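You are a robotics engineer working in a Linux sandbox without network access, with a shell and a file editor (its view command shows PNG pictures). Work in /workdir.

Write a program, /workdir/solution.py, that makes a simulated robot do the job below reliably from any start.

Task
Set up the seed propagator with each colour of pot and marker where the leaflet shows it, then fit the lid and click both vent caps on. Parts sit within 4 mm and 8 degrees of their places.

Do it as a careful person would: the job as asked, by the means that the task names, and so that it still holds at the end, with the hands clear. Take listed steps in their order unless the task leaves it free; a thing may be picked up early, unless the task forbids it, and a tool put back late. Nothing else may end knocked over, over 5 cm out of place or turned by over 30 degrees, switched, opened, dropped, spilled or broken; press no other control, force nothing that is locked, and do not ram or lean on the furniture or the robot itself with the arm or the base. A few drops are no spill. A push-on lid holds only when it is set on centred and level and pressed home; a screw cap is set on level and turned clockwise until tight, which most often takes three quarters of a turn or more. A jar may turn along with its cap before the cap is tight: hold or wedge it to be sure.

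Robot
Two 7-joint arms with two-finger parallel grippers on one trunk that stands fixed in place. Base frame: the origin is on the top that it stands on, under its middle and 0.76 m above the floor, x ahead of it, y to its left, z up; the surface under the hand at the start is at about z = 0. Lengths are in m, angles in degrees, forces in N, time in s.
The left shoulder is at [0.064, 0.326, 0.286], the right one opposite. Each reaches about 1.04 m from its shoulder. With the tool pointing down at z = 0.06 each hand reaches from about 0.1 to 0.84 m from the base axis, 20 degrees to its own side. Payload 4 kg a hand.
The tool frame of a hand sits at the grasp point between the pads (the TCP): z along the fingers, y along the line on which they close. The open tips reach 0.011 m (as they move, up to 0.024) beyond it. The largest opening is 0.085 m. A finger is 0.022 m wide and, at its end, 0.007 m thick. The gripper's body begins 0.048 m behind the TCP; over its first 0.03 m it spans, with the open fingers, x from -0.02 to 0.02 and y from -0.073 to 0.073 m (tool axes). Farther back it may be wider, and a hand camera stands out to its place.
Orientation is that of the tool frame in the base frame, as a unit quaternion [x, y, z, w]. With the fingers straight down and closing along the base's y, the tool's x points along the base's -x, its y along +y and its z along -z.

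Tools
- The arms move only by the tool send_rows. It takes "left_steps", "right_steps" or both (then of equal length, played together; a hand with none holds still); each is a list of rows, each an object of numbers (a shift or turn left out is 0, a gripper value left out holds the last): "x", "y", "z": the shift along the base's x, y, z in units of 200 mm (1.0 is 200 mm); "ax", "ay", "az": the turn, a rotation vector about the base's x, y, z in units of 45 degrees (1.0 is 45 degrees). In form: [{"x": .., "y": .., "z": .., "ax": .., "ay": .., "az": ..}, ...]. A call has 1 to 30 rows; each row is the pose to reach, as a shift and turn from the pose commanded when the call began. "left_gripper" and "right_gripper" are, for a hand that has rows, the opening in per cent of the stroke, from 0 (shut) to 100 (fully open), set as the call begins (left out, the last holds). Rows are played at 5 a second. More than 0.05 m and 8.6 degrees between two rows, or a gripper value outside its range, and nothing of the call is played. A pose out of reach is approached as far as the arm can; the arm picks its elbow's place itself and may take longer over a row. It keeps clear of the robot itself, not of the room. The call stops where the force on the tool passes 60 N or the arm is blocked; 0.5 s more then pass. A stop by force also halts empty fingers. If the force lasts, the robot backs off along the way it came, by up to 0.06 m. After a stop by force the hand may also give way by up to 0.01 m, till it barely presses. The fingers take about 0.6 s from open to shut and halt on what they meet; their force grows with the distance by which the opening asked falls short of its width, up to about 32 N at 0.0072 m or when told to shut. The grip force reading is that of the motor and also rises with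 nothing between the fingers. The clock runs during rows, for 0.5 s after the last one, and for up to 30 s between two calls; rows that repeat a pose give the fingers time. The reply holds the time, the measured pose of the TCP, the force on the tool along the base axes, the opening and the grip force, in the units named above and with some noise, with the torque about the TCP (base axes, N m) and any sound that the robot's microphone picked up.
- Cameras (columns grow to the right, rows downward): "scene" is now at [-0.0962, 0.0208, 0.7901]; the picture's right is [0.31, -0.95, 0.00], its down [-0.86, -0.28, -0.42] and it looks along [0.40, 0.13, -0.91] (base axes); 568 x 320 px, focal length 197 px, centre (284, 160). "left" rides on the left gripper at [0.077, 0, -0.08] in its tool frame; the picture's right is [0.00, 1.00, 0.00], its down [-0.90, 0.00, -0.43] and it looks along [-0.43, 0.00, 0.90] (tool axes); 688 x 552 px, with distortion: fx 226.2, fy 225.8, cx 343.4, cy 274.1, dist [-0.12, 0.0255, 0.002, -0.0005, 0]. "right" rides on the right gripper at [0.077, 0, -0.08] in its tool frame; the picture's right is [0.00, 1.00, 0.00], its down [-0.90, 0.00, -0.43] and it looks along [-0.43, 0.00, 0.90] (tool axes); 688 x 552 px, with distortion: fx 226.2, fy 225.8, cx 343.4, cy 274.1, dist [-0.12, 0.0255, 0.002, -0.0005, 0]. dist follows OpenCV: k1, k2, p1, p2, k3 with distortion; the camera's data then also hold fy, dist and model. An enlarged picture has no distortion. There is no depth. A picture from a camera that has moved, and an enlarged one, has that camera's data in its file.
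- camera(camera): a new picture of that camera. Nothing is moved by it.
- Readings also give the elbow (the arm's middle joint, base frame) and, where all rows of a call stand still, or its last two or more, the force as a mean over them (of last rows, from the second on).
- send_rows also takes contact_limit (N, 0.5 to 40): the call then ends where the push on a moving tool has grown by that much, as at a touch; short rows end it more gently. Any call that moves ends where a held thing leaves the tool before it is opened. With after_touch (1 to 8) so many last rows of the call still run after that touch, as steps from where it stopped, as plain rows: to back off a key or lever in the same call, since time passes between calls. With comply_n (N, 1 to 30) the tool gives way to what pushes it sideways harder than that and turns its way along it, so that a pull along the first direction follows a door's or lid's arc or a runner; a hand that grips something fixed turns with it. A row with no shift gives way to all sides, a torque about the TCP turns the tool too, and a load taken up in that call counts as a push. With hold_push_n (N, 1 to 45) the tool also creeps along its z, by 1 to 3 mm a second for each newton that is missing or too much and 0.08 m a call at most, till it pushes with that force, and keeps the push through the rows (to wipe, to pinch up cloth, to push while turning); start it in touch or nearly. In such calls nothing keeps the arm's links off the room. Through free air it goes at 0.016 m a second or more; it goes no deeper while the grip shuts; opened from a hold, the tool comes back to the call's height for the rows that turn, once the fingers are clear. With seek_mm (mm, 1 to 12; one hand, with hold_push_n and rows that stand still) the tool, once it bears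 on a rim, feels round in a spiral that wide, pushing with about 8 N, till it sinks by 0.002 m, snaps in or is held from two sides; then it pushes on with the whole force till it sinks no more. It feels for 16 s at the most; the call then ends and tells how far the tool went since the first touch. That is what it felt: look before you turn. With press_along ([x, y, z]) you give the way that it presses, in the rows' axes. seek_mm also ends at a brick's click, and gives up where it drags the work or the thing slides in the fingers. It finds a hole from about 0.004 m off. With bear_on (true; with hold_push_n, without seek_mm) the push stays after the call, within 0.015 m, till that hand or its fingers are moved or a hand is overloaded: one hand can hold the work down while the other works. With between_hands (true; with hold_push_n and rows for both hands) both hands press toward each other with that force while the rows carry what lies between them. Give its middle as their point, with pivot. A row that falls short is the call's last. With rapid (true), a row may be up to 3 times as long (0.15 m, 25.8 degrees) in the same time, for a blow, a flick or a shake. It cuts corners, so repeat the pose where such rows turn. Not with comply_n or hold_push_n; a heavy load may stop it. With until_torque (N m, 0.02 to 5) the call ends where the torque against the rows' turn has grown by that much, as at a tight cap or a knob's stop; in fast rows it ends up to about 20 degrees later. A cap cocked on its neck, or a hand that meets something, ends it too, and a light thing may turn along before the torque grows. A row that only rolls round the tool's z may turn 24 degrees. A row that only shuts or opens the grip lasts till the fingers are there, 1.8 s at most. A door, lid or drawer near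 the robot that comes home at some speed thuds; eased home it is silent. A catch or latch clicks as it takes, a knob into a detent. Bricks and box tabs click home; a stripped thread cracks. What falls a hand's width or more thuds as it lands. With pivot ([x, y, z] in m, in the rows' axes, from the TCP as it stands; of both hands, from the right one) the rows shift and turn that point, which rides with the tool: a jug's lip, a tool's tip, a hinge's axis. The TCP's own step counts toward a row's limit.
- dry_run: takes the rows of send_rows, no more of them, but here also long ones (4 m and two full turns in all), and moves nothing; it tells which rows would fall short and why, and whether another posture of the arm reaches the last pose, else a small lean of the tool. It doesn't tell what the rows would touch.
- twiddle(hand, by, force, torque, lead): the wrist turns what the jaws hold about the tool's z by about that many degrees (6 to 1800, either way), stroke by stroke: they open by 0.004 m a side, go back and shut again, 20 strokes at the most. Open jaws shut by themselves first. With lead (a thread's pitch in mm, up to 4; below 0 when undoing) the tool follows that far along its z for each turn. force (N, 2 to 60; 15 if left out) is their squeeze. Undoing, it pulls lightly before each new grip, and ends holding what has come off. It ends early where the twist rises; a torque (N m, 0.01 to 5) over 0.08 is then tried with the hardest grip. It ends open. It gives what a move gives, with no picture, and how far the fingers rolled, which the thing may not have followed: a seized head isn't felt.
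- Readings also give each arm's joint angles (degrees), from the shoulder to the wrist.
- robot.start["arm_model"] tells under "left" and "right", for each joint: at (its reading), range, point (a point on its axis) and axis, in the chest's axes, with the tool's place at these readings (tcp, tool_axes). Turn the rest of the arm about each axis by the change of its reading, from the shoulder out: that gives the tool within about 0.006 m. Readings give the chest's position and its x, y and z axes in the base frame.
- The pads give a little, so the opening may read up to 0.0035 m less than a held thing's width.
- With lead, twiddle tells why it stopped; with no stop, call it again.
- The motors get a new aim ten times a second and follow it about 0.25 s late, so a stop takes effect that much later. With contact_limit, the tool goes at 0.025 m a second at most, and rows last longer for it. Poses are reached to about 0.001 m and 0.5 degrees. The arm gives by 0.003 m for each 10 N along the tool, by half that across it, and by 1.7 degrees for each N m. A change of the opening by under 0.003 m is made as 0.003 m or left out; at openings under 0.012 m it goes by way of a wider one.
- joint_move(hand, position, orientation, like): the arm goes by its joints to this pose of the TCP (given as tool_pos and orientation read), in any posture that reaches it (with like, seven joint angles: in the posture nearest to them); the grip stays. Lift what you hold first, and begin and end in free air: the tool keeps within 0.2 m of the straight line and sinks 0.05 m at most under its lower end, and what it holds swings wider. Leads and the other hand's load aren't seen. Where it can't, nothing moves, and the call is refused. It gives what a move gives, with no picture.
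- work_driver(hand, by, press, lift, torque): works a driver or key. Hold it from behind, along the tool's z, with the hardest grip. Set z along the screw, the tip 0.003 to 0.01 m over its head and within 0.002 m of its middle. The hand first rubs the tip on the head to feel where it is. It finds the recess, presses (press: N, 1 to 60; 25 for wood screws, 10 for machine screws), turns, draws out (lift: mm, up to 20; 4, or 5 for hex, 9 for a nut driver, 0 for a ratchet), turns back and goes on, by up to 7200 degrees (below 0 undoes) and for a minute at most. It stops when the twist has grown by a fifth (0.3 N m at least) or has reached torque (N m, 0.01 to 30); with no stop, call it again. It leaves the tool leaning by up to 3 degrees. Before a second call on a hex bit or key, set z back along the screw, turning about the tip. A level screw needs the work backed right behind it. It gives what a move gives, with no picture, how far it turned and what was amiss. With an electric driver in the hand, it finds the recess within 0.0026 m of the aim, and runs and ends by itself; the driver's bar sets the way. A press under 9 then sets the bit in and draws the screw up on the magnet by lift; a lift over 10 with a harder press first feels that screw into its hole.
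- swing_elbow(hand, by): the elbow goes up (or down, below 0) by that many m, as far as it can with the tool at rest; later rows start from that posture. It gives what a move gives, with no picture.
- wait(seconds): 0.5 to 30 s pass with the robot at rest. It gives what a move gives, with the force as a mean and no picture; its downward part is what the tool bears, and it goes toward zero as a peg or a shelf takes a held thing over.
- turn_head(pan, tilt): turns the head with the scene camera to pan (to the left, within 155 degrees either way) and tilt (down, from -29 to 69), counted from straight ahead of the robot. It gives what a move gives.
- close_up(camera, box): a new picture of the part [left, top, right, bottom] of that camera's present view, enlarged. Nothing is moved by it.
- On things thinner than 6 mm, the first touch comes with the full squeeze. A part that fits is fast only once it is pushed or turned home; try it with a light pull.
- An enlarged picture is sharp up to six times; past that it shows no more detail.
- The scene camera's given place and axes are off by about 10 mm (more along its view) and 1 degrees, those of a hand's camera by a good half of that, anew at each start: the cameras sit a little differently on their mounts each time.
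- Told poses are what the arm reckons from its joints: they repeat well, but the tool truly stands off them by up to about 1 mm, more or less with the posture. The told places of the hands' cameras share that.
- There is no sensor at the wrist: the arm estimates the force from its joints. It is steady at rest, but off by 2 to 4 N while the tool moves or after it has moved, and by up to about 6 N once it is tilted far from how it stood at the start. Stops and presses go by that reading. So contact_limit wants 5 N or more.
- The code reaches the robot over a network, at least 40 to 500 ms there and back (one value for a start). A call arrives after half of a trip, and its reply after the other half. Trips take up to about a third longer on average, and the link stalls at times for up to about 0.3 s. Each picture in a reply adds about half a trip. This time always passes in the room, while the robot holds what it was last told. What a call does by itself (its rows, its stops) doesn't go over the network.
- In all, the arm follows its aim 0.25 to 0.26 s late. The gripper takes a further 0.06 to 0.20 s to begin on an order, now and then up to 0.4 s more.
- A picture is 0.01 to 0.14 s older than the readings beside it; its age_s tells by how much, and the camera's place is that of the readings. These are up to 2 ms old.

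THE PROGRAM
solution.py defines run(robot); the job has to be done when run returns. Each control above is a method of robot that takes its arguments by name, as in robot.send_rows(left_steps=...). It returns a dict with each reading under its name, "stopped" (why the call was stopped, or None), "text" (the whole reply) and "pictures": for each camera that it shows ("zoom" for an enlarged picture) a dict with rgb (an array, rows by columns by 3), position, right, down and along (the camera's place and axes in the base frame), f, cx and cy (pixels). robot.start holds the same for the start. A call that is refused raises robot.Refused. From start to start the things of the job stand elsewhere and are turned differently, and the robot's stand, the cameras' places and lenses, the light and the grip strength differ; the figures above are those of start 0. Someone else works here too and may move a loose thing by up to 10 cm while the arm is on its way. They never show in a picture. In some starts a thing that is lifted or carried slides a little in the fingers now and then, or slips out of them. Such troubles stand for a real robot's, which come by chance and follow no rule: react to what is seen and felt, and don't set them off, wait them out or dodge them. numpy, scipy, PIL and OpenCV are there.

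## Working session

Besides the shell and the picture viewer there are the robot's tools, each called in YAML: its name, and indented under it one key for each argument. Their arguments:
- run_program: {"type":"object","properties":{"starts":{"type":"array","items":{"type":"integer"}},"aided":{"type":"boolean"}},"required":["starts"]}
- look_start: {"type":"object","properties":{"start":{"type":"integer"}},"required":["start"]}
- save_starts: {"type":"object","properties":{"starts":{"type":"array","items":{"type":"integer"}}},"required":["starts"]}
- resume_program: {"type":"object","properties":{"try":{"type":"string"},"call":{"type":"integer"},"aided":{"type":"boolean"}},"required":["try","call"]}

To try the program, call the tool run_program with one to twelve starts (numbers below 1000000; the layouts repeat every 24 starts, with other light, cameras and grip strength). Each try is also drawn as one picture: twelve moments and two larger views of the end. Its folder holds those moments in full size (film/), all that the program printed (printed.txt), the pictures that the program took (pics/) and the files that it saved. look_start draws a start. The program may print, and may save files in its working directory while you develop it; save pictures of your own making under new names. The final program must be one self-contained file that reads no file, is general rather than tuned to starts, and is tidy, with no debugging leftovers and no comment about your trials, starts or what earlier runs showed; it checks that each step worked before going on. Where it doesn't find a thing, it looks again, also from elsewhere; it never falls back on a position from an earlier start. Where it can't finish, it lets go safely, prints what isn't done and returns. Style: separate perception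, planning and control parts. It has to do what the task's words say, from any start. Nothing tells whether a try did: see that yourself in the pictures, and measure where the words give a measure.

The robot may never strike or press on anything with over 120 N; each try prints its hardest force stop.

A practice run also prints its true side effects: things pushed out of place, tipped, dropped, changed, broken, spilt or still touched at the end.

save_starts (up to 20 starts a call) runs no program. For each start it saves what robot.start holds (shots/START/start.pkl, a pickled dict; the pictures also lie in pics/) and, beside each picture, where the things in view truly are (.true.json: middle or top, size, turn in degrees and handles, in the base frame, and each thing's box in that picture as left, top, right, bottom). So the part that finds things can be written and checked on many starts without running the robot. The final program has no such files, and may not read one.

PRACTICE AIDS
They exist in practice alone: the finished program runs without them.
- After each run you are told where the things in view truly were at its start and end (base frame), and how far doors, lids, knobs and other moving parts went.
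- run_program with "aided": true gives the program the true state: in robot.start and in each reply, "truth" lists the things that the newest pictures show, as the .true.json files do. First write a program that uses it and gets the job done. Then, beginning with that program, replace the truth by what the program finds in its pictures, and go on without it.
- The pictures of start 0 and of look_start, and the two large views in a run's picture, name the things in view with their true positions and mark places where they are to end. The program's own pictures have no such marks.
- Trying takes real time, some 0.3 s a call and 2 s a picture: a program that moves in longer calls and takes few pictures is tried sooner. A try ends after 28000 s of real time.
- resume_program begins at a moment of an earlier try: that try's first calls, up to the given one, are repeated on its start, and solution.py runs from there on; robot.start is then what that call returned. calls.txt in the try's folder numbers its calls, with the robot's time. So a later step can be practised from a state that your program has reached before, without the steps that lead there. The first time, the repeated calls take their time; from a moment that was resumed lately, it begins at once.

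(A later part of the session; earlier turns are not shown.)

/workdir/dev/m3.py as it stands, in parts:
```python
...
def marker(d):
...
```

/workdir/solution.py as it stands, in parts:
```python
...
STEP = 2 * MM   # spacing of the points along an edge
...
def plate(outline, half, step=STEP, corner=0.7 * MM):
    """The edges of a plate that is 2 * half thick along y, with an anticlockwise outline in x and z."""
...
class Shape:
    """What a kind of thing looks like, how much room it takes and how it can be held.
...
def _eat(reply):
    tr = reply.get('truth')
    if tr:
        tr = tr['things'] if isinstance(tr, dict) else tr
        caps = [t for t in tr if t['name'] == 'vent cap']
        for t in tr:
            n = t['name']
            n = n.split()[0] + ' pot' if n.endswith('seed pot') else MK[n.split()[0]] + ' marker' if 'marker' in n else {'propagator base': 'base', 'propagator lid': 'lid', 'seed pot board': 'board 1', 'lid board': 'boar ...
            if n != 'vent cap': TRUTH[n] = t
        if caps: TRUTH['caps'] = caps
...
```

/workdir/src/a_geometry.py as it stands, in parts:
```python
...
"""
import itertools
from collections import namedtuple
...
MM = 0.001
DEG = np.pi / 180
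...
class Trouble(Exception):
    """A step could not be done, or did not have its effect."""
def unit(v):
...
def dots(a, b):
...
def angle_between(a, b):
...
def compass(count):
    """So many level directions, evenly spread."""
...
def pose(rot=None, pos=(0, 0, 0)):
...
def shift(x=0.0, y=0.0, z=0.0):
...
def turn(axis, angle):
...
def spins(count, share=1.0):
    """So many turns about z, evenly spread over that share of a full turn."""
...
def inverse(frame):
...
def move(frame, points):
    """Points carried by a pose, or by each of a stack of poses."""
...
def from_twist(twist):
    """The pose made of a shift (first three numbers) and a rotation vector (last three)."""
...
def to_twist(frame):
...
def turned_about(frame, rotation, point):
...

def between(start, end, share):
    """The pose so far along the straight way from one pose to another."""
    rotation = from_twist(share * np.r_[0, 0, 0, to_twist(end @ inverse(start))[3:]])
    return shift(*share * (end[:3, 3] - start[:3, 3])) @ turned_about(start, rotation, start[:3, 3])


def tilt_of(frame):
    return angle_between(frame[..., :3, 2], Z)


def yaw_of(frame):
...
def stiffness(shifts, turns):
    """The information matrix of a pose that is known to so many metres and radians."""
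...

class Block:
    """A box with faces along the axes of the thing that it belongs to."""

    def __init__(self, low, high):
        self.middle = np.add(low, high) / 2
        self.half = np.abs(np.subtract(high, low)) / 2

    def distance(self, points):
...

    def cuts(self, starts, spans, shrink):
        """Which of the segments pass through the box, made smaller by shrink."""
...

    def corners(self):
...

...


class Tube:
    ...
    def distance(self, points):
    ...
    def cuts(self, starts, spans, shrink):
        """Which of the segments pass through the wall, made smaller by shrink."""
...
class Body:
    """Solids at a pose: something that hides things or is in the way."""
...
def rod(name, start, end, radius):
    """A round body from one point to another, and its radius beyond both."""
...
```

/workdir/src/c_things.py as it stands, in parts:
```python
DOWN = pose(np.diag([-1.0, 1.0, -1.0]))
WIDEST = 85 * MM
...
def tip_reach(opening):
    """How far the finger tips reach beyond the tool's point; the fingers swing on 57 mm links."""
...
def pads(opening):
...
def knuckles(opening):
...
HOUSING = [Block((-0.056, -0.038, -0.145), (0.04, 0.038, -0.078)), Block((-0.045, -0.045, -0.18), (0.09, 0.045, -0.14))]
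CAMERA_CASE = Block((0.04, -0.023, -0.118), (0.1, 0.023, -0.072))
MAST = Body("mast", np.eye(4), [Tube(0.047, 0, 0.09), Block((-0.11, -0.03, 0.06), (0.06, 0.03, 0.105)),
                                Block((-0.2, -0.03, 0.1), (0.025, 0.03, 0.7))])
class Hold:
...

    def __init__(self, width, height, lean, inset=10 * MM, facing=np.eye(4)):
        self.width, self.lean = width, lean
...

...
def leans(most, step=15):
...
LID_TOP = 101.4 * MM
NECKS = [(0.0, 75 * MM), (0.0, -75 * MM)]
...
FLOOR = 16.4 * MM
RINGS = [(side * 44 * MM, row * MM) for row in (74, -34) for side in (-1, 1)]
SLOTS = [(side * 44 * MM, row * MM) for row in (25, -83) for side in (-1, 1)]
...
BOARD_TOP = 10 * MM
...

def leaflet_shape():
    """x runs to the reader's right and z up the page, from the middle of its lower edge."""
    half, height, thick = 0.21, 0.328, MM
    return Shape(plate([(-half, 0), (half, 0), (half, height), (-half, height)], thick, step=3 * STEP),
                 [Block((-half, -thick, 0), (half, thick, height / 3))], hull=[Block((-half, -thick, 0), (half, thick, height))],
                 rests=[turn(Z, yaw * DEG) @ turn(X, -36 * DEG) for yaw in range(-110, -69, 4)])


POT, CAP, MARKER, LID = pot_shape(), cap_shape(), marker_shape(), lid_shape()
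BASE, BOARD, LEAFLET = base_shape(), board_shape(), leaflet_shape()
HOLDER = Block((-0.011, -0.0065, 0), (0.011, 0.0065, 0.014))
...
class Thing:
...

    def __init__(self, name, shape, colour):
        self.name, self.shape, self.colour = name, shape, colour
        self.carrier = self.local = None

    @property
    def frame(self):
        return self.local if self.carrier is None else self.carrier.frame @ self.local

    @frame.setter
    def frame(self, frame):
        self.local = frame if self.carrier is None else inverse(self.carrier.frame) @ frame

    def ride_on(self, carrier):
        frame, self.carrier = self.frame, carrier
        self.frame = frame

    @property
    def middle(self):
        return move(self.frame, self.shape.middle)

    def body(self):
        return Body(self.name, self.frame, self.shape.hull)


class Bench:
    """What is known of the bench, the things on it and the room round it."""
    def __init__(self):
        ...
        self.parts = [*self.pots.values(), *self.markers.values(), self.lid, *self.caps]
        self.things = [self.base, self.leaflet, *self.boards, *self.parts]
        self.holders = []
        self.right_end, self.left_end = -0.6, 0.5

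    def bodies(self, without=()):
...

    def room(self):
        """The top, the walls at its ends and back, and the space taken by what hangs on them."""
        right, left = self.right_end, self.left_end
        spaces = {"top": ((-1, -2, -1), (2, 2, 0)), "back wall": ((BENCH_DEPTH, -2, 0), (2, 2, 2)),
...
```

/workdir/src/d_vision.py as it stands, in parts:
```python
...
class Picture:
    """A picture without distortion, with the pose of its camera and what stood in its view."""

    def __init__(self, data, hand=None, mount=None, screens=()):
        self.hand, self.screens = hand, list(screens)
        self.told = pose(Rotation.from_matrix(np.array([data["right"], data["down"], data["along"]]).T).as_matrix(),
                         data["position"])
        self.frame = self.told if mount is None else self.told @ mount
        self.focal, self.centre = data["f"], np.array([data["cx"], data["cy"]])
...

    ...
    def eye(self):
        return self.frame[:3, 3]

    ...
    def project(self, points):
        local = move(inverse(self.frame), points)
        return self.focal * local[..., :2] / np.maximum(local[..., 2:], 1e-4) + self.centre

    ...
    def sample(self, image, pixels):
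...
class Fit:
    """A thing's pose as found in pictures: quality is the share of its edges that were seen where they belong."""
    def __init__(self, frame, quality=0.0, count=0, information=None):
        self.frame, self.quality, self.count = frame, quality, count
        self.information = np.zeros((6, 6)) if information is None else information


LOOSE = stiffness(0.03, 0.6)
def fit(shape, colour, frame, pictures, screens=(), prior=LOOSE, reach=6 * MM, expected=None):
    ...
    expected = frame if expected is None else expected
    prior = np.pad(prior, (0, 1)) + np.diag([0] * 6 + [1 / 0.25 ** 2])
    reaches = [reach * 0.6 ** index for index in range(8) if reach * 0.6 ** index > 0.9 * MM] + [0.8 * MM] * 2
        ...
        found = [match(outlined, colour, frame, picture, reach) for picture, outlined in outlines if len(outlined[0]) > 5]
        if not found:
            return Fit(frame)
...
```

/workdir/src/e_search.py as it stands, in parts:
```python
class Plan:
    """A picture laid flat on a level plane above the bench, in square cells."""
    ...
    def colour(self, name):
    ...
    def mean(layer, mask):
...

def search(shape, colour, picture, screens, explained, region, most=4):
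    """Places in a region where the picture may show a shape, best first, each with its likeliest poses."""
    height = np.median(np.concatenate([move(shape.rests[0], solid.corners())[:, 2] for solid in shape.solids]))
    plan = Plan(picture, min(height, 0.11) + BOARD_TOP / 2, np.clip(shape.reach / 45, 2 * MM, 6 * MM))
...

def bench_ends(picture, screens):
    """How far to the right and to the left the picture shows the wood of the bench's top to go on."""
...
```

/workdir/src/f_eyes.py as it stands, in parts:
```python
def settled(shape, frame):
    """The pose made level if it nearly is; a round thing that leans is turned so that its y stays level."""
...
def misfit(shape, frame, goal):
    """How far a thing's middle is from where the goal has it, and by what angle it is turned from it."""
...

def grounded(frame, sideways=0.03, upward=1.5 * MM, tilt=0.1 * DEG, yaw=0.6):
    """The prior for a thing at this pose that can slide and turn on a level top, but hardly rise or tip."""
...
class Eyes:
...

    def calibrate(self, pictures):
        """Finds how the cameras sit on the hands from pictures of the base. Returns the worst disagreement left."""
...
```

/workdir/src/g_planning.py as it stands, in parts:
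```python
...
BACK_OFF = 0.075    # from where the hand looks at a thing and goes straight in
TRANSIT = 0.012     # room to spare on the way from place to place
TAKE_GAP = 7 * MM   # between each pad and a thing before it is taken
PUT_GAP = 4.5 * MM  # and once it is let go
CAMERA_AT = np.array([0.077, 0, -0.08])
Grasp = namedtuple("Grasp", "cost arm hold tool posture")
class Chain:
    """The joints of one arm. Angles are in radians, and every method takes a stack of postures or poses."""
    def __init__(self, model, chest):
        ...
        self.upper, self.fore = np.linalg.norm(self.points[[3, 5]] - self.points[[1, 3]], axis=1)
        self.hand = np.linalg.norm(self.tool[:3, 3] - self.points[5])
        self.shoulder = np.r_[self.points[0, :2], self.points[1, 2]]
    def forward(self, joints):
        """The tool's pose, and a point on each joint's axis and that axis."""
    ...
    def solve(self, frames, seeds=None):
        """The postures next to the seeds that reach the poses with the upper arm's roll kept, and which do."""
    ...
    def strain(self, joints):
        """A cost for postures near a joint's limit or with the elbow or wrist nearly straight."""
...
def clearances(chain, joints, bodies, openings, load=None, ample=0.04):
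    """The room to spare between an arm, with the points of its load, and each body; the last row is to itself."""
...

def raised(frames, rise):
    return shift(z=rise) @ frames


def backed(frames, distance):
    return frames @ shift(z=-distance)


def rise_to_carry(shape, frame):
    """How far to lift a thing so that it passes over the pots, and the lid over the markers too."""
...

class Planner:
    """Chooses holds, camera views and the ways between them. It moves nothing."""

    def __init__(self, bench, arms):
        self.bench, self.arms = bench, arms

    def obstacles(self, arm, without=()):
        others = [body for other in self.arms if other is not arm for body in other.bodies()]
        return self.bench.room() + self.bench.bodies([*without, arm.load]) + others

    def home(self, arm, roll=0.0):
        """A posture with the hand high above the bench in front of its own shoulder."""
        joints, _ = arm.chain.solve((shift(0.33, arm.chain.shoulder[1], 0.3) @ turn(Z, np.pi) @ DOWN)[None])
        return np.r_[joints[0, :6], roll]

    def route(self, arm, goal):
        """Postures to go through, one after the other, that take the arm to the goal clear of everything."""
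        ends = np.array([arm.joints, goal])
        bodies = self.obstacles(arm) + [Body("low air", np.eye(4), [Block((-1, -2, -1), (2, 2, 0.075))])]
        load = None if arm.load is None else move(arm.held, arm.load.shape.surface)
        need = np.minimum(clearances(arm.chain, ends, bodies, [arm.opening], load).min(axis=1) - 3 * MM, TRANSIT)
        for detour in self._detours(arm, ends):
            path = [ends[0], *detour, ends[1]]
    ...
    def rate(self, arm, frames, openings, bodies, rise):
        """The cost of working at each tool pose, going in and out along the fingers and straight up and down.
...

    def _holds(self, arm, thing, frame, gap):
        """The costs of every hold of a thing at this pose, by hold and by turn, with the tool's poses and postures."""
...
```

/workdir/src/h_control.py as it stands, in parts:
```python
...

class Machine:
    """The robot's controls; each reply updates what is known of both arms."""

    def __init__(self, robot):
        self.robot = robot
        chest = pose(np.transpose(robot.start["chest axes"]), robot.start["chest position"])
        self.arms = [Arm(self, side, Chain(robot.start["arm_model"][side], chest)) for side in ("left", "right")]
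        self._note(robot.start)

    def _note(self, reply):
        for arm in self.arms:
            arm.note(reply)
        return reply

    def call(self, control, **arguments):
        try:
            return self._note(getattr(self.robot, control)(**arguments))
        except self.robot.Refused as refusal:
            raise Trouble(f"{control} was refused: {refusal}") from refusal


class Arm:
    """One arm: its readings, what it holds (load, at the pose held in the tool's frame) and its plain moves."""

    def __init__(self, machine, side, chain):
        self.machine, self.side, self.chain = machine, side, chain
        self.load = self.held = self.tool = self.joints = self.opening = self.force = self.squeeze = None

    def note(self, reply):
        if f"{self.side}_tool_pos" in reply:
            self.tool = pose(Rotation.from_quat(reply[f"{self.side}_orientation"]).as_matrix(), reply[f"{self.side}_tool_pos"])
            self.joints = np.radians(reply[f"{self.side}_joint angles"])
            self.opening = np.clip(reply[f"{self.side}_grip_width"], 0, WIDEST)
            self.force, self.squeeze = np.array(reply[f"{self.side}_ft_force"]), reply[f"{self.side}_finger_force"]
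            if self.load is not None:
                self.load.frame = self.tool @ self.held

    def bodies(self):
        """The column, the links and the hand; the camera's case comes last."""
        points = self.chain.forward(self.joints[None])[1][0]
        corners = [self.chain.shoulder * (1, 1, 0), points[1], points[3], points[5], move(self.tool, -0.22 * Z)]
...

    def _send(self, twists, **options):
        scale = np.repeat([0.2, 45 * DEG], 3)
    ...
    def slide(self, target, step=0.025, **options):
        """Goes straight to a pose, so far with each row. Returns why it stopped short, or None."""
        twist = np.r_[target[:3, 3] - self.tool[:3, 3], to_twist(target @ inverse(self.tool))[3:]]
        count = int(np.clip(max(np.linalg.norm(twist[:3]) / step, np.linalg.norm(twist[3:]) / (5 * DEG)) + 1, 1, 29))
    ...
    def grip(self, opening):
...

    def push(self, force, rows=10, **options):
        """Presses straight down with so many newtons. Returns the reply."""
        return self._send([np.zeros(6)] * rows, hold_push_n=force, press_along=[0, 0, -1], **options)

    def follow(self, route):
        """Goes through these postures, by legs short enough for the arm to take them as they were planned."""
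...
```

View /tmp/a.png

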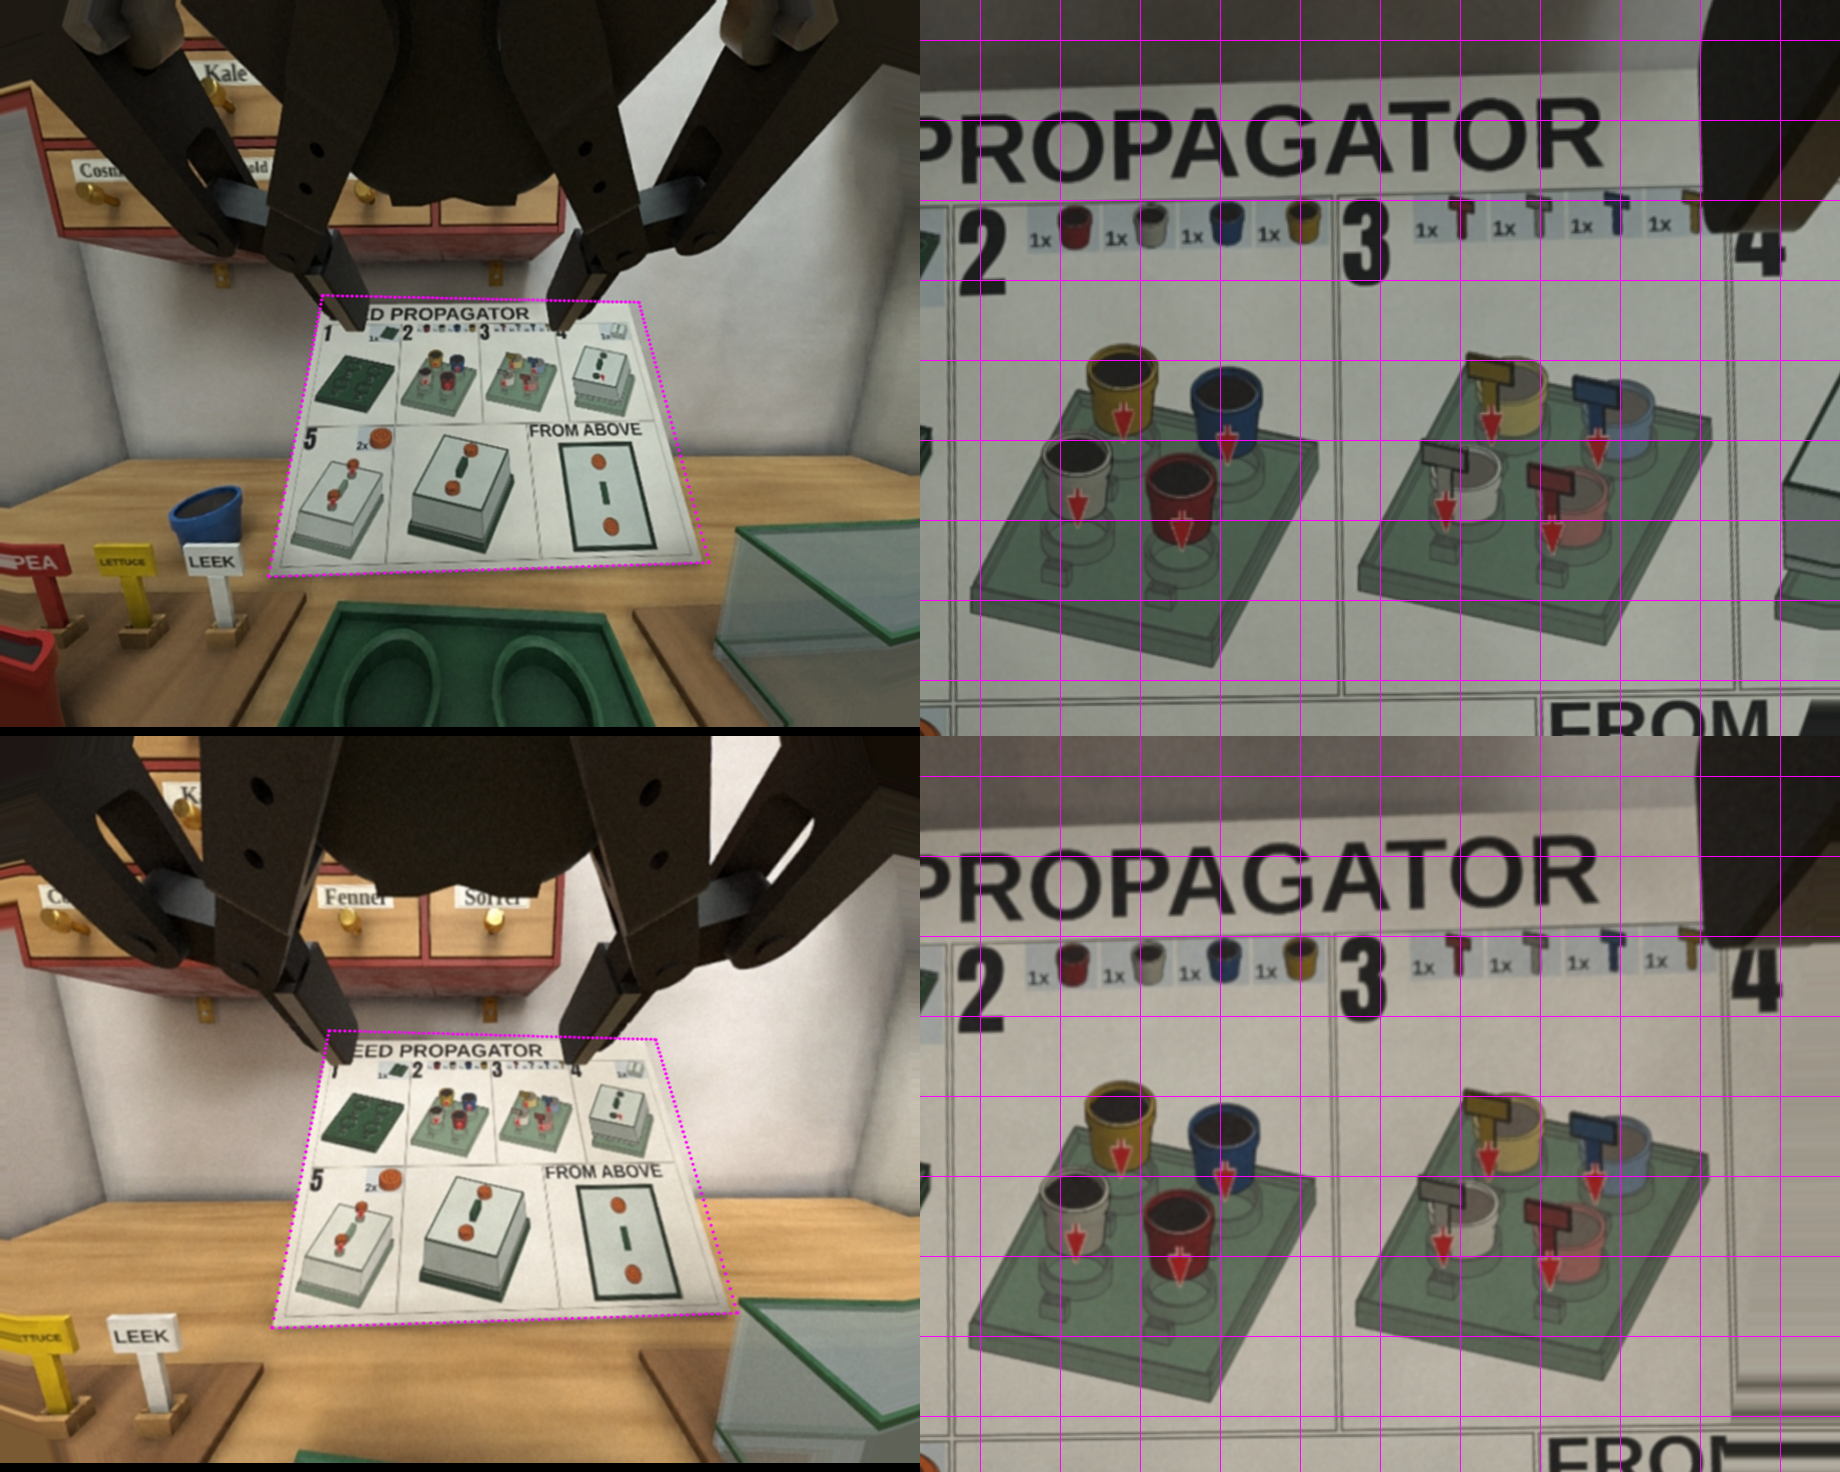

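```bash
cd /workdir; grep -E "near|down|push|placed|look|grip|lift" runs/009_start0/printed.txt | cut -c1-170 | sed -n '1,14p;47,58p;90,125p'; grep -n "stopped in row" runs/009_start0/printed.txt | head -2 | cut -c1-400
```

```text
[0 50] yellow pot left 0.0 look False err [-76.  -7.   0.] tilt 0.0/0 open 0.0703
[0 53] yellow pot left 0.0 look True err [ 0.1  0.1 -0.3] tilt 0.0/0 open 0.0703
[0 56]  look True err [ 0.  -0.1 -0.2] tilt 0.0/0
[78 58]  grip 0.0557 31.1 [-0.3 -0.1  1.1]
[80 59]  lift None 0.0557 [ 0.   0.8 -2.2]
[87 68]  near [ 0.3  0.5 23.6 -0.   0.1 -0.1] [-0.5  0.1  0.4]
[90 70]  down None [ 0.8 -0.3 -0.2 -0.   0.1 -0.1] [-0.4  0.3  3.5]
[92 73]  push 10 [ 1.2 -0.1 -0.2  0.1 -0.1 -0.1] [-1.7  0.  10.1] None {}
[95 76]  push 20 [ 1.6 -0.2 -0.3 -0.  -0.4  0.1] [-1.6  2.2 16.2] None {}
[98 79]  push 30 [  2.8   0.8 -13.1   0.2  -0.3   0.3] [-3.   2.1 27.5] None {}
left_grip_width: 0.0549
right_grip_width: 0.0851
[0 82]  placed True [ 1.1 -0.1 -0.1  0.   0.  -0. ] err [-0.2 -0.5  0.2] tilt 0.0/0 [0.016, 0.07]
[0 91] blue pot left 14.999999999999998 look True err [ 0.  -0.2 -0.3] tilt 0.0/0 open 0.0708
[238 213]  lift None 0.0028 [-1.8  0.4  0. ]
[244 223]  near [ 0.7  0.3 21.5  0.4 -0.3 -0.2] [ 0.7  0.6 -0.5]
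[246 227]  down None [-1.4 -0.1 -2.6 -0.   0.5  0.2] [-0.1  1.8  1.2]
[249 230]  push 10 [-1.6  0.6 -3.6  0.2  0.5  0.2] [0.1 3.6 8.7] None {}
[252 234]  push 20 [-1.5  0.8 -3.6  0.2  0.3  0.2] [-1.4  3.8 20.1] None {}
[254 238]  push 30 [-1.2  1.  -3.7  0.1  0.2  0.2] [-2.8  5.3 30.2] None {}
[0 242]  placed True [ 1.1  1.  -0.1  0.   0.   0.7] err [-1.1  0.3  0.2] tilt 0.0/0 yaw -92.0/-92.0 [0.016, 0.096]
[0 247] blue marker left 0.0 look True err [-0.8 -5.5  2.3] tilt 0.0/0 yaw -90.1/-90.0 open 0.0168
[0 251]  look True err [-0.4  0.5 -1.1] tilt 0.0/0 yaw -90.1/-90.0
[272 253]  grip 0.0028 27.2 [ 0.7 -0.7  0.4]
[273 255]  lift None 0.0028 [ 0.1  0.6 -0.5]
[281 267]  near [-0.   0.1 21.1  0.3  0.  -0.3] [0.9 0.  0.2]
[396 411]  push 10 [ 0.3  0.1  0.3 -0.   0.2  0.4] [-2.1 -2.4  6.9] None {}
[398 415]  push 20 [-0.1  0.3  0.3  0.1  0.3  0.5] [-3.6 -4.9 15.5] None {}
[401 419]  push 30 [-0.1  0.3  0.3  0.1  0.3  0.5] [-4.8 -6.9 24.5] None {}
[0 423]  placed True [ 1.  -0.3 -0.   0.   0.   0.3] err [-2.3 -0.3 -0.7] tilt 0.0/0 yaw -92.4/-92.0 [0.016, 0.143]
[0 433] vent cap 1 right 0.0 look True err [-1.4 -0.3 -0. ] tilt 0.0/0 open 0.0529
[0 438]  look True err [-1.6 -0.4  0.1] tilt 0.0/0
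[424 440]  grip 0.0381 31.4 [-1.6 -0.7  2.1]
[426 442]  lift None 0.0381 [-1.6  0.1  0.4]
[431 450]  near [ 0.7  0.4 16.4  0.   0.  -0.3] [-0.6 -0.1  2.3]
[433 452]  down stopped in row 7 (right hand): the force on the tool changed by as much as was asked; the commanded pose now lies on the row's line, as far along as the t
[436 457]  push 10 [ 0.5  0.7  1.4  0.3 -0.2  0.4] [-3.1 -1.6  8.8] None {}
[438 463]  push 20 [ 0.2  0.4  0.4  0.3 -0.2  0.4] [-6.1 -4.4 20.1] None {'heard': 'snap'}
[441 469]  push 30 [ 1.3  1.9 -4.5  0.5 -0.4  0.2] [-5.2 -4.9 29.3] None {}
left_grip_width: 0.012
right_grip_width: 0.0381
[0 473]  placed True [-0.  -0.   0.5  0.   0.  -0. ] err [-2.1  0.2  0.3] tilt 0.0/0 [0.118, 0.134]
[0 483] vent cap 2 left 29.999999999999996 look True err [ 0.3 -0.1  0.2] tilt 0.0/0 open 0.0521
[0 487]  look True err [0.3 0.2 0. ] tilt 0.0/0
[464 489]  grip 0.0381 30.9 [ 0.8 -0.5  0.5]
[465 491]  lift None 0.0381 [0.9 0.6 0.2]
[472 500]  near [-0.6  0.2 16.5 -0.  -0.1 -0.1] [-0.5 -0.5  0.7]
[474 503]  down stopped in row 8 (left hand): the force on the tool changed by as much as was asked; the commanded pose now lies on the row's line, as far along as the to
[477 508]  push 10 [-1.  -0.9  1.6  0.6  0.4  0.3] [0.2 0.  9.3] None {}
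[479 512]  push 20 [-1.2 -0.6  0.5  0.8  0.6  0.3] [-0.8  1.3 19.7] None {'heard': 'snap'}
[482 517]  push 30 [-1.2 -0.5 -3.7  0.9  0.4  0.3] [ 0.  -1.4 31.2] None {}
[0 520]  placed True [-1.1 -0.6  0.5  0.   0.   0. ] err [-0.1  0.2  0.3] tilt 0.0/0 [0.118, 0.134]
91:[210 186]  down stopped in row 10 (left hand): the force on the tool changed by as much as was asked; the commanded pose now lies on the row's line, as far along as the tool got [ 0.  -0.1 -0.1  0.1 -0.  -0.1] [-0.9  1.1  2.2]
181:[433 452]  down stopped in row 7 (right hand): the force on the tool changed by as much as was asked; the commanded pose now lies on the row's line, as far along as the tool got [ 0.1  0.2  6.9  0.   0.  -0.3] [-2.3 -0.7  0.9]
```

```bash
cd /workdir; df -h . | tail -1; du -sh runs/009_start0; ls runs/009_start0 runs/009_start0/pics | head -20; ls runs/009_start0/pics | wc -l; head -12 runs/009_start0/calls.txt | cut -c1-150; cat runs/009_start0/pics/$(ls runs/009_start0/pics | grep zoom.json | head -1) | head -c 900
```

```text
/dev/vda        252G  1.7G   80G   3% /
37M	runs/009_start0
runs/009_start0:
cal.pkl
calls.txt
film
film.png
pics
printed.txt
solution.py

runs/009_start0/pics:
000_left.json
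000_left.png
000_right.json
000_right.png
000_scene.json
000_scene.png
013_zoom.json
013_zoom.png
015_zoom.json
015_zoom.png
134
1 1.4 s joint_move
2 3.6 s joint_move
3 5.7 s joint_move
4 8.1 s joint_move
5 10.4 s joint_move
6 11.8 s joint_move
7 14.0 s joint_move
8 16.2 s joint_move
9 18.4 s joint_move
10 18.4 s close_up
11 22.7 s joint_move
12 22.8 s close_up
{"position": [0.1794, 0.05, 0.2464], "right": [-0.0005, 1.0, 0.002], "down": [0.7607, -0.001, 0.6491], "along": [0.6491, 0.0019, -0.7608], "f": 400.8, "cx": 332.3, "cy": 474.0, "age_s": 0.044}
```

```bash
cd /workdir; python3 - <<'EOF'
p='src/a_geometry.py'; s=open(p).read()
s=s.replace('''class Block:
    """A box with faces''','''def restrained(frame, about, shifts, turns):
    """The same for a thing at this pose, with the shifts and turns counted along the axes of another pose."""
    rot, pos = (inverse(about) @ frame)[:3, :3], (inverse(about) @ frame)[:3, 3]
    carry = np.block([[rot, np.cross(pos, rot.T).T], [0 * rot, rot]])
    return carry.T @ stiffness(shifts, turns) @ carry


class Block:
    """A box with faces''')
open(p,'w').write(s)

p='src/c_things.py'; s=open(p).read()
a=s.index('def leaflet_shape'); b=s.index('POT, CAP, MARKER, LID =')
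s=s[:a]+'''def leaflet_shape():
    """x runs to the reader's right and z up the page. Only its lowest part stands out against the bench."""
    half, height, low, thick = 0.21, 0.297, 0.1, MM
    edges = plate([(-half, 0), (half, 0), (half, low), (-half, low)], thick, step=3 * STEP)
    return Shape([part for part in edges if part["point"][:, 2].min() < low - MM], [Block((-half, -thick, 0), (half, thick, low))],
                 rests=[turn(Z, yaw * DEG) @ turn(X, -27 * DEG) for yaw in range(-110, -69, 4)],
                 hull=[Block((-half, -thick, 0), (half, thick, height))])


'''+s[b:]
s=s.replace('''        self.carrier = self.local = None

    @property
    def frame(self):
        return self.local if''','''        self.carrier = self.local = None
        self.lost = True

    @property
    def frame(self):
        return self.local if''')
s=s.replace('''    def body(self):
        return Body(self.name, self.frame, self.shape.hull)
''','''    @property
    def corners(self):
        return move(self.frame, self.shape.corners)

    def body(self, frame=None):
        return Body(self.name, self.frame if frame is None else frame, self.shape.hull)


class Seat:
    """A place for a part: its pose on its host (or on the bench), and how far above that the two first meet."""

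    def __init__(self, host, local, entry=0.0):
        self.host, self.local, self.entry = host, local, entry

    @property
    def frame(self):
        return self.local if self.host is None else self.host.frame @ self.local
''')
s=s.replace('''        self.things = [self.base, self.leaflet, *self.boards, *self.parts]
        self.holders = []
        self.right_end, self.left_end = -0.6, 0.5
''','''        self.things = [self.base, self.lid, self.leaflet, *self.pots.values(), *self.markers.values(), *self.caps, *self.boards]
        self.holders = []
        self.ends = {"right": -0.6, "left": 0.5}
        self.unsafe_below = 0.14    # what has not been seen may be as high as the lid
''')
s=s.replace("right, left = self.right_end, self.left_end","right, left = self.ends[\"right\"], self.ends[\"left\"]")
s=s.replace('''    def room(self):''','''    def seats(self, pots, markers):
        """Each part's seat, in the order of the work, given the colours that go into the rings and slots."""
        seats = {self.pots[colour]: Seat(self.base, shift(*at, FLOOR), 18 * MM) for colour, at in zip(pots, RINGS)}
        seats.update({self.markers[colour]: Seat(self.base, shift(*at, FLOOR), 15.5 * MM) for colour, at in zip(markers, SLOTS)})
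        seats[self.lid] = Seat(self.base, shift(z=FLOOR), 10.5 * MM)
        seats.update({cap: Seat(self.lid, shift(*at, LID_TOP), 10.5 * MM) for cap, at in zip(self.caps, NECKS)})
        return seats

    def room(self):''')
open(p,'w').write(s)

p='src/d_vision.py'; s=open(p).read()
s=s.replace('''    def __init__(self, data, hand=None, mount=None, screens=()):
        self.hand, self.screens = hand, list(screens)''','''    def __init__(self, data, mount=np.eye(4), screens=()):
        self.screens = list(screens)''')
s=s.replace("self.frame = self.told if mount is None else self.told @ mount","self.frame = self.told @ mount")
s=s.replace("[1 / 0.25 ** 2]","[1 / 0.4 ** 2]")
s=s.replace('''        self.information = np.zeros((6, 6)) if information is None else information
''','''        self.information = np.zeros((6, 6)) if information is None else information
        self.good = quality > 0.55 and count > 25
''')
open(p,'w').write(s)

p='src/e_search.py'; s=open(p).read()
a=s.index('def bench_ends')
s=s[:a]+'''def bench_end(picture, screens, side):
    """How far to the left (side 1) or right (side -1) the picture shows the wood of the bench's top to go on."""
    plan = Plan(picture, 0.0, 5 * MM)
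    seen = plan.seen(screens) * (plan.points[..., 0] > 0)
    wooden = (plan.colour("wood") * seen).sum(axis=1) > np.maximum(0.2 * seen.sum(axis=1), 8)
    ys = plan.points[:, 0, 1]
    outward = np.flatnonzero(side * ys > 0.48)[::side]
    return ys[outward[np.argmin(np.r_[wooden[outward][:-1], False])]] - side * 0.01


INKS = {"red": (0.6, 0.2, 0.2), "white": (0.33, 0.33, 0.33), "blue": (0.2, 0.3, 0.5), "yellow": (0.48, 0.38, 0.14)}
POT_PANEL = (-104, [(-5.2, 65.5), (20.8, 60.5), (-16.8, 42.5), (9.3, 38)], 5.3)
MARKER_PANEL = (-9, [(-11.2, 68), (15.2, 62.8), (-22.5, 46.8), (4, 40.8)], 2)


def read_panel(picture, page, panel):
    """The colours that one of the leaflet's drawings gives the base's four places, or None if it is unclear.

    A panel is, in mm: its left border on the page, where the four parts are drawn as counted from the middle
    and the foot of the green tray, and how far beside each such spot the arrow leaves the part free.
    """
    left, spots, beside = panel
    xs, zs = np.meshgrid(np.arange(left - 3, left + 100, 0.5), np.arange(130, 250, 0.5))
    rgb = picture.sample(picture.rgb, picture.project(move(page, np.dstack([xs, 0 * xs, zs]) * MM)))
    inks = rgb / np.percentile(rgb, 80, axis=(0, 1))
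    inks /= inks.sum(axis=2, keepdims=True) + 1e-6
    green = cv2.morphologyEx(np.uint8(inks[..., 1] - inks[..., ::2].max(axis=2) > 0.025), cv2.MORPH_CLOSE, np.ones((5, 5)))
    count, labels, stats, _ = cv2.connectedComponentsWithStats(green)
    if count < 2:
        return None
    tray = labels == 1 + np.argmax(stats[1:, cv2.CC_STAT_AREA])
    if abs(np.ptp(xs[tray]) - 88) > 7:
        return None
    xs, zs, colours = xs - (xs[tray].min() + xs[tray].max()) / 2, zs - zs[tray].min(), []
    for x, z in spots:
        ink = np.median(inks[(np.abs(np.abs(xs - x) - beside) < 1.5) & (np.abs(zs - z) < 1.5)], axis=0)
        colours.append(min(INKS, key=lambda name: np.linalg.norm(ink - INKS[name])))
    return colours if len(set(colours)) == len(spots) else None
'''
open(p,'w').write(s)

p='src/f_eyes.py'; s=open(p).read()
a=s.index('def grounded')
s=s[:a]+'''def within(shape, frame, goal, distance, angle):
    offset, turned = misfit(shape, frame, goal)
    return offset < distance and turned < angle


def grounded(frame, upward, tilt):
    """The prior for a thing at this pose that slides and turns freely on a level top, but rises and tips only so much."""
    return restrained(frame, shift(*frame[:3, 3]), (0.03, 0.03, upward), (tilt, tilt, 0.6))


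class Eyes:
    """Takes pictures with the cameras on the hands, and finds things in them."""

    def __init__(self, machine, bench):
        self.machine, self.bench = machine, bench
        self.lenses = {arm: machine.robot.start["pictures"][arm.side] for arm in machine.arms}
        self.cameras = {arm: inverse(arm.frame) @ Picture(self.lenses[arm]).told for arm in machine.arms}
        self.mounts = {arm: np.eye(4) for arm in machine.arms}

    def picture(self, arm, data):
        screens = [body for other in self.machine.arms for body in other.bodies()[:-1 if other is arm else None]]
        return Picture(data, self.mounts[arm], [MAST] + screens)

    def wide(self, arm):
        return self.picture(arm, self.machine.call("camera", camera=arm.side)["pictures"][arm.side])

    def close(self, arm, points, margin=0.015):
        """An enlarged picture of the points and so much round them."""
        lens, local = self.lenses[arm], move(inverse(arm.frame @ self.cameras[arm] @ self.mounts[arm]), points)
        flat = np.clip(local[:, :2] / np.maximum(local[:, 2:], 0.01), -1.5, 1.5)
        square = dots(flat, flat)[:, None]
        pixels = lens["f"] * flat * (1 + lens["dist"][0] * square + lens["dist"][1] * square ** 2) + (lens["cx"], lens["cy"])
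        size = np.array(lens["rgb"].shape[1::-1])
        spread = np.ptp(pixels, axis=0) + 2 * margin * lens["f"] / np.median(local[:, 2])
        extent = size * np.clip(np.max(spread / size), 1 / 6, 0.8)
        corner = np.clip((pixels.min(axis=0) + pixels.max(axis=0) - extent) / 2, 0, size - extent)
        reply = self.machine.call("close_up", camera=arm.side, box=[int(n) for n in (*corner, *(corner + extent))])
        return self.picture(arm, reply["pictures"]["zoom"])

    def fit(self, thing, pictures, frame, prior, reach, **options):
        screens = self.bench.bodies([other for other in self.bench.things if other is thing or other.lost])
        return fit(thing.shape, thing.colour, frame, pictures, screens, prior, reach, **options)

    def resting(self, thing, pictures, frame, reach, upward):
        """Fits a thing that rests near this pose, about so far above or below it at most."""
        flat = thing.shape.reach > 0.1
        found = self.fit(thing, pictures, frame, grounded(frame, upward, (0.3 if flat else 4) * DEG), reach)
        found.frame = settled(thing.shape, found.frame)
        if tilt_of(found.frame) < DEG:
            level = self.fit(thing, pictures, found.frame, grounded(found.frame, upward, 0.1 * DEG), 1.5 * MM)
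            level.frame = settled(thing.shape, level.frame)
            return level
        return found

    def locate(self, thing, pictures, reach=8 * MM):
        """Measures a thing near where it is thought to rest, and tells whether it is there."""
        found = self.resting(thing, pictures, thing.frame, reach, (0.5 if thing.shape is MARKER else 2) * MM)
        thing.lost = not found.good
        if found.good:
            thing.frame = found.frame
        return found.good

    def check(self, thing, arm, reach=8 * MM):
        return self.locate(thing, [self.close(arm, thing.corners)], reach)

    def spot(self, thing, arm, picture):
        """Searches a wide picture for a lost thing, and makes sure of it in an enlarged one."""
        bench, shape = self.bench, thing.shape
        known = [other for other in bench.things if not other.lost]
        alike = [other.body() for other in known if other.colour == thing.colour or other is bench.leaflet
                 or (other is bench.lid and thing.colour == "white")]
        for place in search(shape, thing.colour, picture, [other.body() for other in known], alike):
            guesses = [self.resting(thing, [picture], frame, max(shape.reach / 8, 8 * MM), 6 * MM) for frame in place]
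            guesses.sort(key=lambda guess: -guess.quality)
            if guesses[0].quality < 0.3:
                continue
            zoom = self.close(arm, move(guesses[0].frame, shape.corners))
            found = max((self.resting(thing, [zoom], frame, 8 * MM, 6 * MM) for frame in [guess.frame for guess in guesses] + place),
                        key=lambda guess: guess.quality)
            if found.good and move(found.frame, shape.corners)[:, 2].min() > -0.012:
                thing.frame, thing.lost = found.frame, False
                return

    def held(self, arm, pictures, local):
        """Measures the thing in a hand, which may have slid or swung from this pose in the tool's frame."""
        thing, pinch = arm.load, arm.frame @ shift(z=tip_reach(arm.opening) - 0.01)
        start = arm.frame @ local
        guesses = [start] + [turned_about(start, turn(pinch[:3, 1], angle * DEG), pinch[:3, 3]) for angle in (9, -9, 20, -20, 35, -35)]
        guesses += [raised(guess, -drop) for drop in (6 * MM, 12 * MM) for guess in guesses[:3]]
        best = Fit(start)
        for guess in guesses:
            found = self.fit(thing, pictures, guess, restrained(guess, pinch, np.array([3, 1, 3]) * MM, np.array([2, 5, 2]) * DEG), 5 * MM)
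            best = max(best, found, key=lambda entry: entry.quality)
            if best.quality > 0.7:
                break
        if not best.good:
            raise Trouble(f"the {thing.name} cannot be made out in the hand")
        return inverse(arm.frame) @ best.frame

    def anchored(self, arm, anchor, thing):
        """A picture of a thing whose camera is put right by a second one, of an anchor whose pose is known."""
        reference, picture = self.close(arm, anchor.corners), self.close(arm, thing.corners)
        found = self.fit(anchor, [reference], anchor.frame, restrained(anchor.frame, shift(*anchor.middle), 2 * MM, 0.2 * DEG), 5 * MM)
        if found.good:
            picture.frame = anchor.frame @ inverse(found.frame) @ picture.frame
        return picture

    def read_leaflet(self, arm):
        """The colours for the rings and for the slots, each None if it cannot be read."""
        page = self.bench.leaflet.frame
        picture = self.close(arm, move(page, PANELS))
        return [read_panel(picture, page, panel) for panel in (POT_PANEL, MARKER_PANEL)]

    def calibrate(self, arm, pictures):
        """Finds how the camera sits on a hand from its pictures of the base. Tells whether they all agree."""
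        base, sights = self.bench.base, []
        for picture in pictures:
            found = self.fit(base, [picture], base.frame, LOOSE, 18 * MM)
            if found.good:
                spread = np.linalg.inv(found.information + LOOSE) + np.linalg.inv(stiffness(0.3 * MM, 0.06 * DEG))
                sights.append((picture.told, inverse(picture.frame) @ found.frame, np.linalg.cholesky(np.linalg.inv(spread)).T))
        if len(sights) < 3:
            return False

        def misses(values):
            return [to_twist(inverse(told @ from_twist(values[6:]) @ seen) @ base.frame @ from_twist(values[:6])) for told, seen, _ in sights]

        def residuals(values):
            frame = base.frame @ from_twist(values[:6])
            priors = [frame[2:3, 3] / (0.7 * MM), frame[:2, 2] / (0.1 * DEG), values[6:9] / (7 * MM), values[9:] / (0.7 * DEG)]
            return np.concatenate(priors + [sight[2] @ miss for sight, miss in zip(sights, misses(values))])

        values = least_squares(residuals, np.zeros(12), loss="soft_l1", f_scale=2, x_scale=MM).x
        if max(np.linalg.norm(miss[:2]) for miss in misses(values)) > 2 * MM:
            return False
        base.frame, self.mounts[arm] = settled(BASE, base.frame @ from_twist(values[:6])), from_twist(values[6:])
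        return True
'''
open(p,'w').write(s)

p='src/e_search.py'; s=open(p).read()
s=s.replace('''def search(shape, colour, picture, screens, explained, region, most=4):
    """Places in a region where the picture may show a shape, best first, each with its likeliest poses."""
''','''def search(shape, colour, picture, screens, explained, most=4):
    """Places on the bench where the picture may show a shape, best first, each with its likeliest poses."""
    region = np.array([(-0.04, -0.8), (0.62, 0.72)])
''')
s=s.replace("POT_PANEL = (","PANELS = np.array([(x, 0, z) for x in (-0.105, 0.09) for z in (0.14, 0.24)])\nPOT_PANEL = (")
open(p,'w').write(s)

p='src/a_geometry.py'; s=open(p).read()
s=s.replace('''def tilt_of(frame):''','''def raised(frames, rise):
    return shift(z=rise) @ frames


def backed(frames, distance):
    return frames @ shift(z=-distance)


def tilt_of(frame):''')
a=s.index('def between(');b=s.index('def raised(')
s=s[:a]+s[b:]
open(p,'w').write(s)

p='src/g_planning.py'; s=open(p).read()
a=s.index('def raised(');b=s.index('def rise_to_carry')
s=s[:a]+s[b:]
a=s.index('class Planner');b=s.index('    def route(')
s=s[:a]+'''class Planner:
    """Chooses holds, places, camera views and the ways between them. It moves nothing."""

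    def __init__(self, bench, arms):
        self.bench, self.arms = bench, arms
        self.homes = {arm: arm.chain.solve((shift(0.33, arm.chain.shoulder[1], 0.3) @ turn(Z, np.pi) @ DOWN)[None])[0][0] for arm in arms}

    def home(self, arm, roll=None):
        """A posture with the hand high above the bench in front of its own shoulder."""
        return np.r_[self.homes[arm][:6], np.clip(arm.joints[6], -2, 2) if roll is None else roll]

    def obstacles(self, arm, without=(), now=False):
        """What is in an arm's way, now or once the other arm, if its hand is empty, has gone home."""
        other = next(other for other in self.arms if other is not arm)
        posture = other.joints if now or other.load else self.home(other)
        return self.bench.room() + self.bench.bodies([*without, arm.load]) + other.bodies(posture)

    def airspace(self, arm, now=False):
        """The obstacles for a hand that is on its way or looks about."""
        return self.obstacles(arm, now=now) + [Body("low air", np.eye(4), [Block((-1, -2, -1), (2, 2, self.bench.unsafe_below))])]

'''+s[b:]
s=s.replace('''        bodies = self.obstacles(arm) + [Body("low air", np.eye(4), [Block((-1, -2, -1), (2, 2, 0.075))])]
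        load = None if arm.load is None else move(arm.held, arm.load.shape.surface)
''','''        bodies = self.airspace(arm, now=True)
        load = None if arm.load is None else move(arm.load.local, arm.load.shape.surface)
''')
a=s.index('    def _holds(')
s=s[:a]+'''    def _holds(self, arm, thing, frame, gap, extra):
        """The costs of every hold of a thing at this pose, by hold and by turn, with the tool's poses and postures."""
        shape, bodies = thing.shape, self.obstacles(arm, [thing]) + extra
        tools = np.array([frame @ np.array(shape.turns) @ hold.frame for hold in shape.holds])
        widths, count = np.array([hold.width for hold in shape.holds]), len(shape.turns)
        costs, postures = np.zeros((len(widths), count)), np.zeros((len(widths), count, 7))
        for width in set(widths):
            rated = self.rate(arm, tools[widths == width].reshape(-1, 4, 4), [width, width + 2 * gap], bodies, rise_to_carry(shape, frame))
            costs[widths == width], postures[widths == width] = rated[0].reshape(-1, count), rated[1].reshape(-1, count, 7)
        return costs, tools, postures

    def grasp(self, thing, start, goal, extra=()):
        """The best way, if any, to take a thing at one pose such that the same hand can put it at another."""
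        options = []
        for arm in self.arms:
            taking, tools, postures = self._holds(arm, thing, start, TAKE_GAP, list(extra))
            if np.isfinite(taking).any():
                putting = self._holds(arm, thing, goal, PUT_GAP, list(extra))[0].min(axis=1)
                costs = taking + (putting + [0.5 * abs(hold.lean) / DEG for hold in thing.shape.holds])[:, None]
                best = np.unravel_index(np.argmin(costs), costs.shape)
                options.append(Grasp(costs[best], arm, thing.shape.holds[best[0]], tools[best], postures[best]))
        return min((option for option in options if np.isfinite(option.cost)), key=lambda option: option.cost, default=None)

    def delivery(self, arm, seat):
        """The seat with the held thing turned as suits the arm best, and the posture above it; or None."""
        shape = arm.load.shape
        costs, _, postures = self.rate(arm, seat.frame @ np.array(shape.turns) @ inverse(arm.load.local),
                                       [arm.opening, arm.opening + 2 * PUT_GAP], self.obstacles(arm), rise_to_carry(shape, seat.frame))
        best = np.argmin(costs)
        return (Seat(seat.host, seat.local @ shape.turns[best], seat.entry), postures[best]) if np.isfinite(costs[best]) else None

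    def poke(self, arm, thing):
        """The tool's pose with the shut finger tips on a thing's top, and the posture above it."""
        tools = shift(*thing.middle[:2], thing.corners[:, 2].max() + tip_reach(0)) @ np.array(spins(12)) @ DOWN
        costs, postures, _ = self.rate(arm, tools, [0], self.obstacles(arm, [thing]), 0.04)
        if not np.isfinite(costs).any():
            raise Trouble(f"the {thing.name} cannot be reached from above")
        return tools[np.argmin(costs)], postures[np.argmin(costs)]

    def free_places(self, thing):
        """Seats on the bare top or on a board, the roomiest and nearest first."""
        spots = np.array([(x, y, 0) for x in np.arange(0.1, 0.55, 0.02) for y in np.arange(-0.44, 0.6, 0.02)])
        radius = np.linalg.norm(thing.shape.corners[:, :2], axis=1).max()
        room, level = np.full(len(spots), 0.1), np.ones(len(spots), bool)
        for board in (board for board in self.bench.boards if board.frame is not None):
            beyond = (np.abs(move(inverse(board.frame), spots)) - BOARD.corners.max(axis=0))[:, :2].max(axis=1)
            spots[beyond < 0, 2] = BOARD_TOP
            level &= np.abs(beyond) > radius + 5 * MM
        for body in self.bench.room()[:1] + self.bench.bodies([thing, *self.bench.boards]):
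            room = np.minimum(room, body.distance(spots + 0.02 * Z) - radius)
        level &= (spots[:, 1] < self.bench.ends["left"] - 0.1) & (room > 0.015)
        merit = np.where(level, room - 0.1 * np.linalg.norm(spots - thing.middle, axis=1), -np.inf)
        while np.isfinite(merit).any():
            spot = spots[np.argmax(merit)]
            merit[np.linalg.norm(spots - spot, axis=1) < 0.06] = -np.inf
            yield Seat(None, shift(*spot))

    def can_bring(self, thing, seat):
        if thing.carrier in self.arms:
            return self.delivery(thing.carrier, seat) is not None
        return self.grasp(thing, thing.frame, seat.frame) is not None

    def stopover(self, thing, goal, extra=()):
        """A free place to which a thing can be brought and from which it can be taken to its goal."""
        for place in itertools.islice(self.free_places(thing), 25):
            if self.can_bring(thing, place) and self.grasp(thing, place.frame, goal, extra):
                return place
        raise Trouble(f"there is no way to get hold of the {thing.name} for its place")

    def lookouts(self, near=()):
        """Points to look at, each with a way to look: round the given points first, then all over the bench."""
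        for point, way in itertools.product(near, compass(3)):
            yield point * (1, 1, 0), unit(0.5 * way - Z)
        for way, x, y in itertools.product(compass(4)[[0, 2, 1, 3]], (0.33, 0.15, 0.48), (0, 0.33, -0.33)):
            yield np.array([x, y, 0]), unit(0.45 * way - Z)

    def view(self, arms, points, distance, wishes, without=()):
        """An arm and a posture from which its camera sees the points, looking about along one of the wished ways."""
        target, options = np.mean(points, axis=0), []
        tools = np.array([spin @ turn(Y, -lean) @ DOWN for lean in leans(60) for spin in spins(18)])
        rays = tools[:, :3, :3] @ unit((-0.15, 0, 1))
        tools[:, :3, 3] = target - distance * rays - tools[:, :3, :3] @ CAMERA_AT
        off = angle_between(rays[:, None], np.atleast_2d(wishes)).min(axis=1) / DEG
        tools, rays, off = tools[off < 50], rays[off < 50], off[off < 50]
        for arm in arms:
            joints, possible = arm.chain.solve(tools)
            if not possible.any():
                continue
            joints, count = joints[possible], possible.sum()
            room = clearances(arm.chain, joints, self.airspace(arm), [arm.opening]).min(axis=0)
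            eyes = np.repeat(target - distance * rays[possible], len(points), axis=0)
            hidden = np.any([body.cuts(np.tile(points, (count, 1)), eyes, shrink=MM)
                             for body in self.obstacles(arm, without) + arm.bodies()[:1]], axis=0).reshape(count, -1)
            costs = (off[possible] + 100 * hidden.mean(axis=1) + arm.chain.strain(joints) + 30 * (1 - room / 0.04) ** 2
                     + 0.05 * np.abs(joints - arm.joints).max(axis=1) / DEG)
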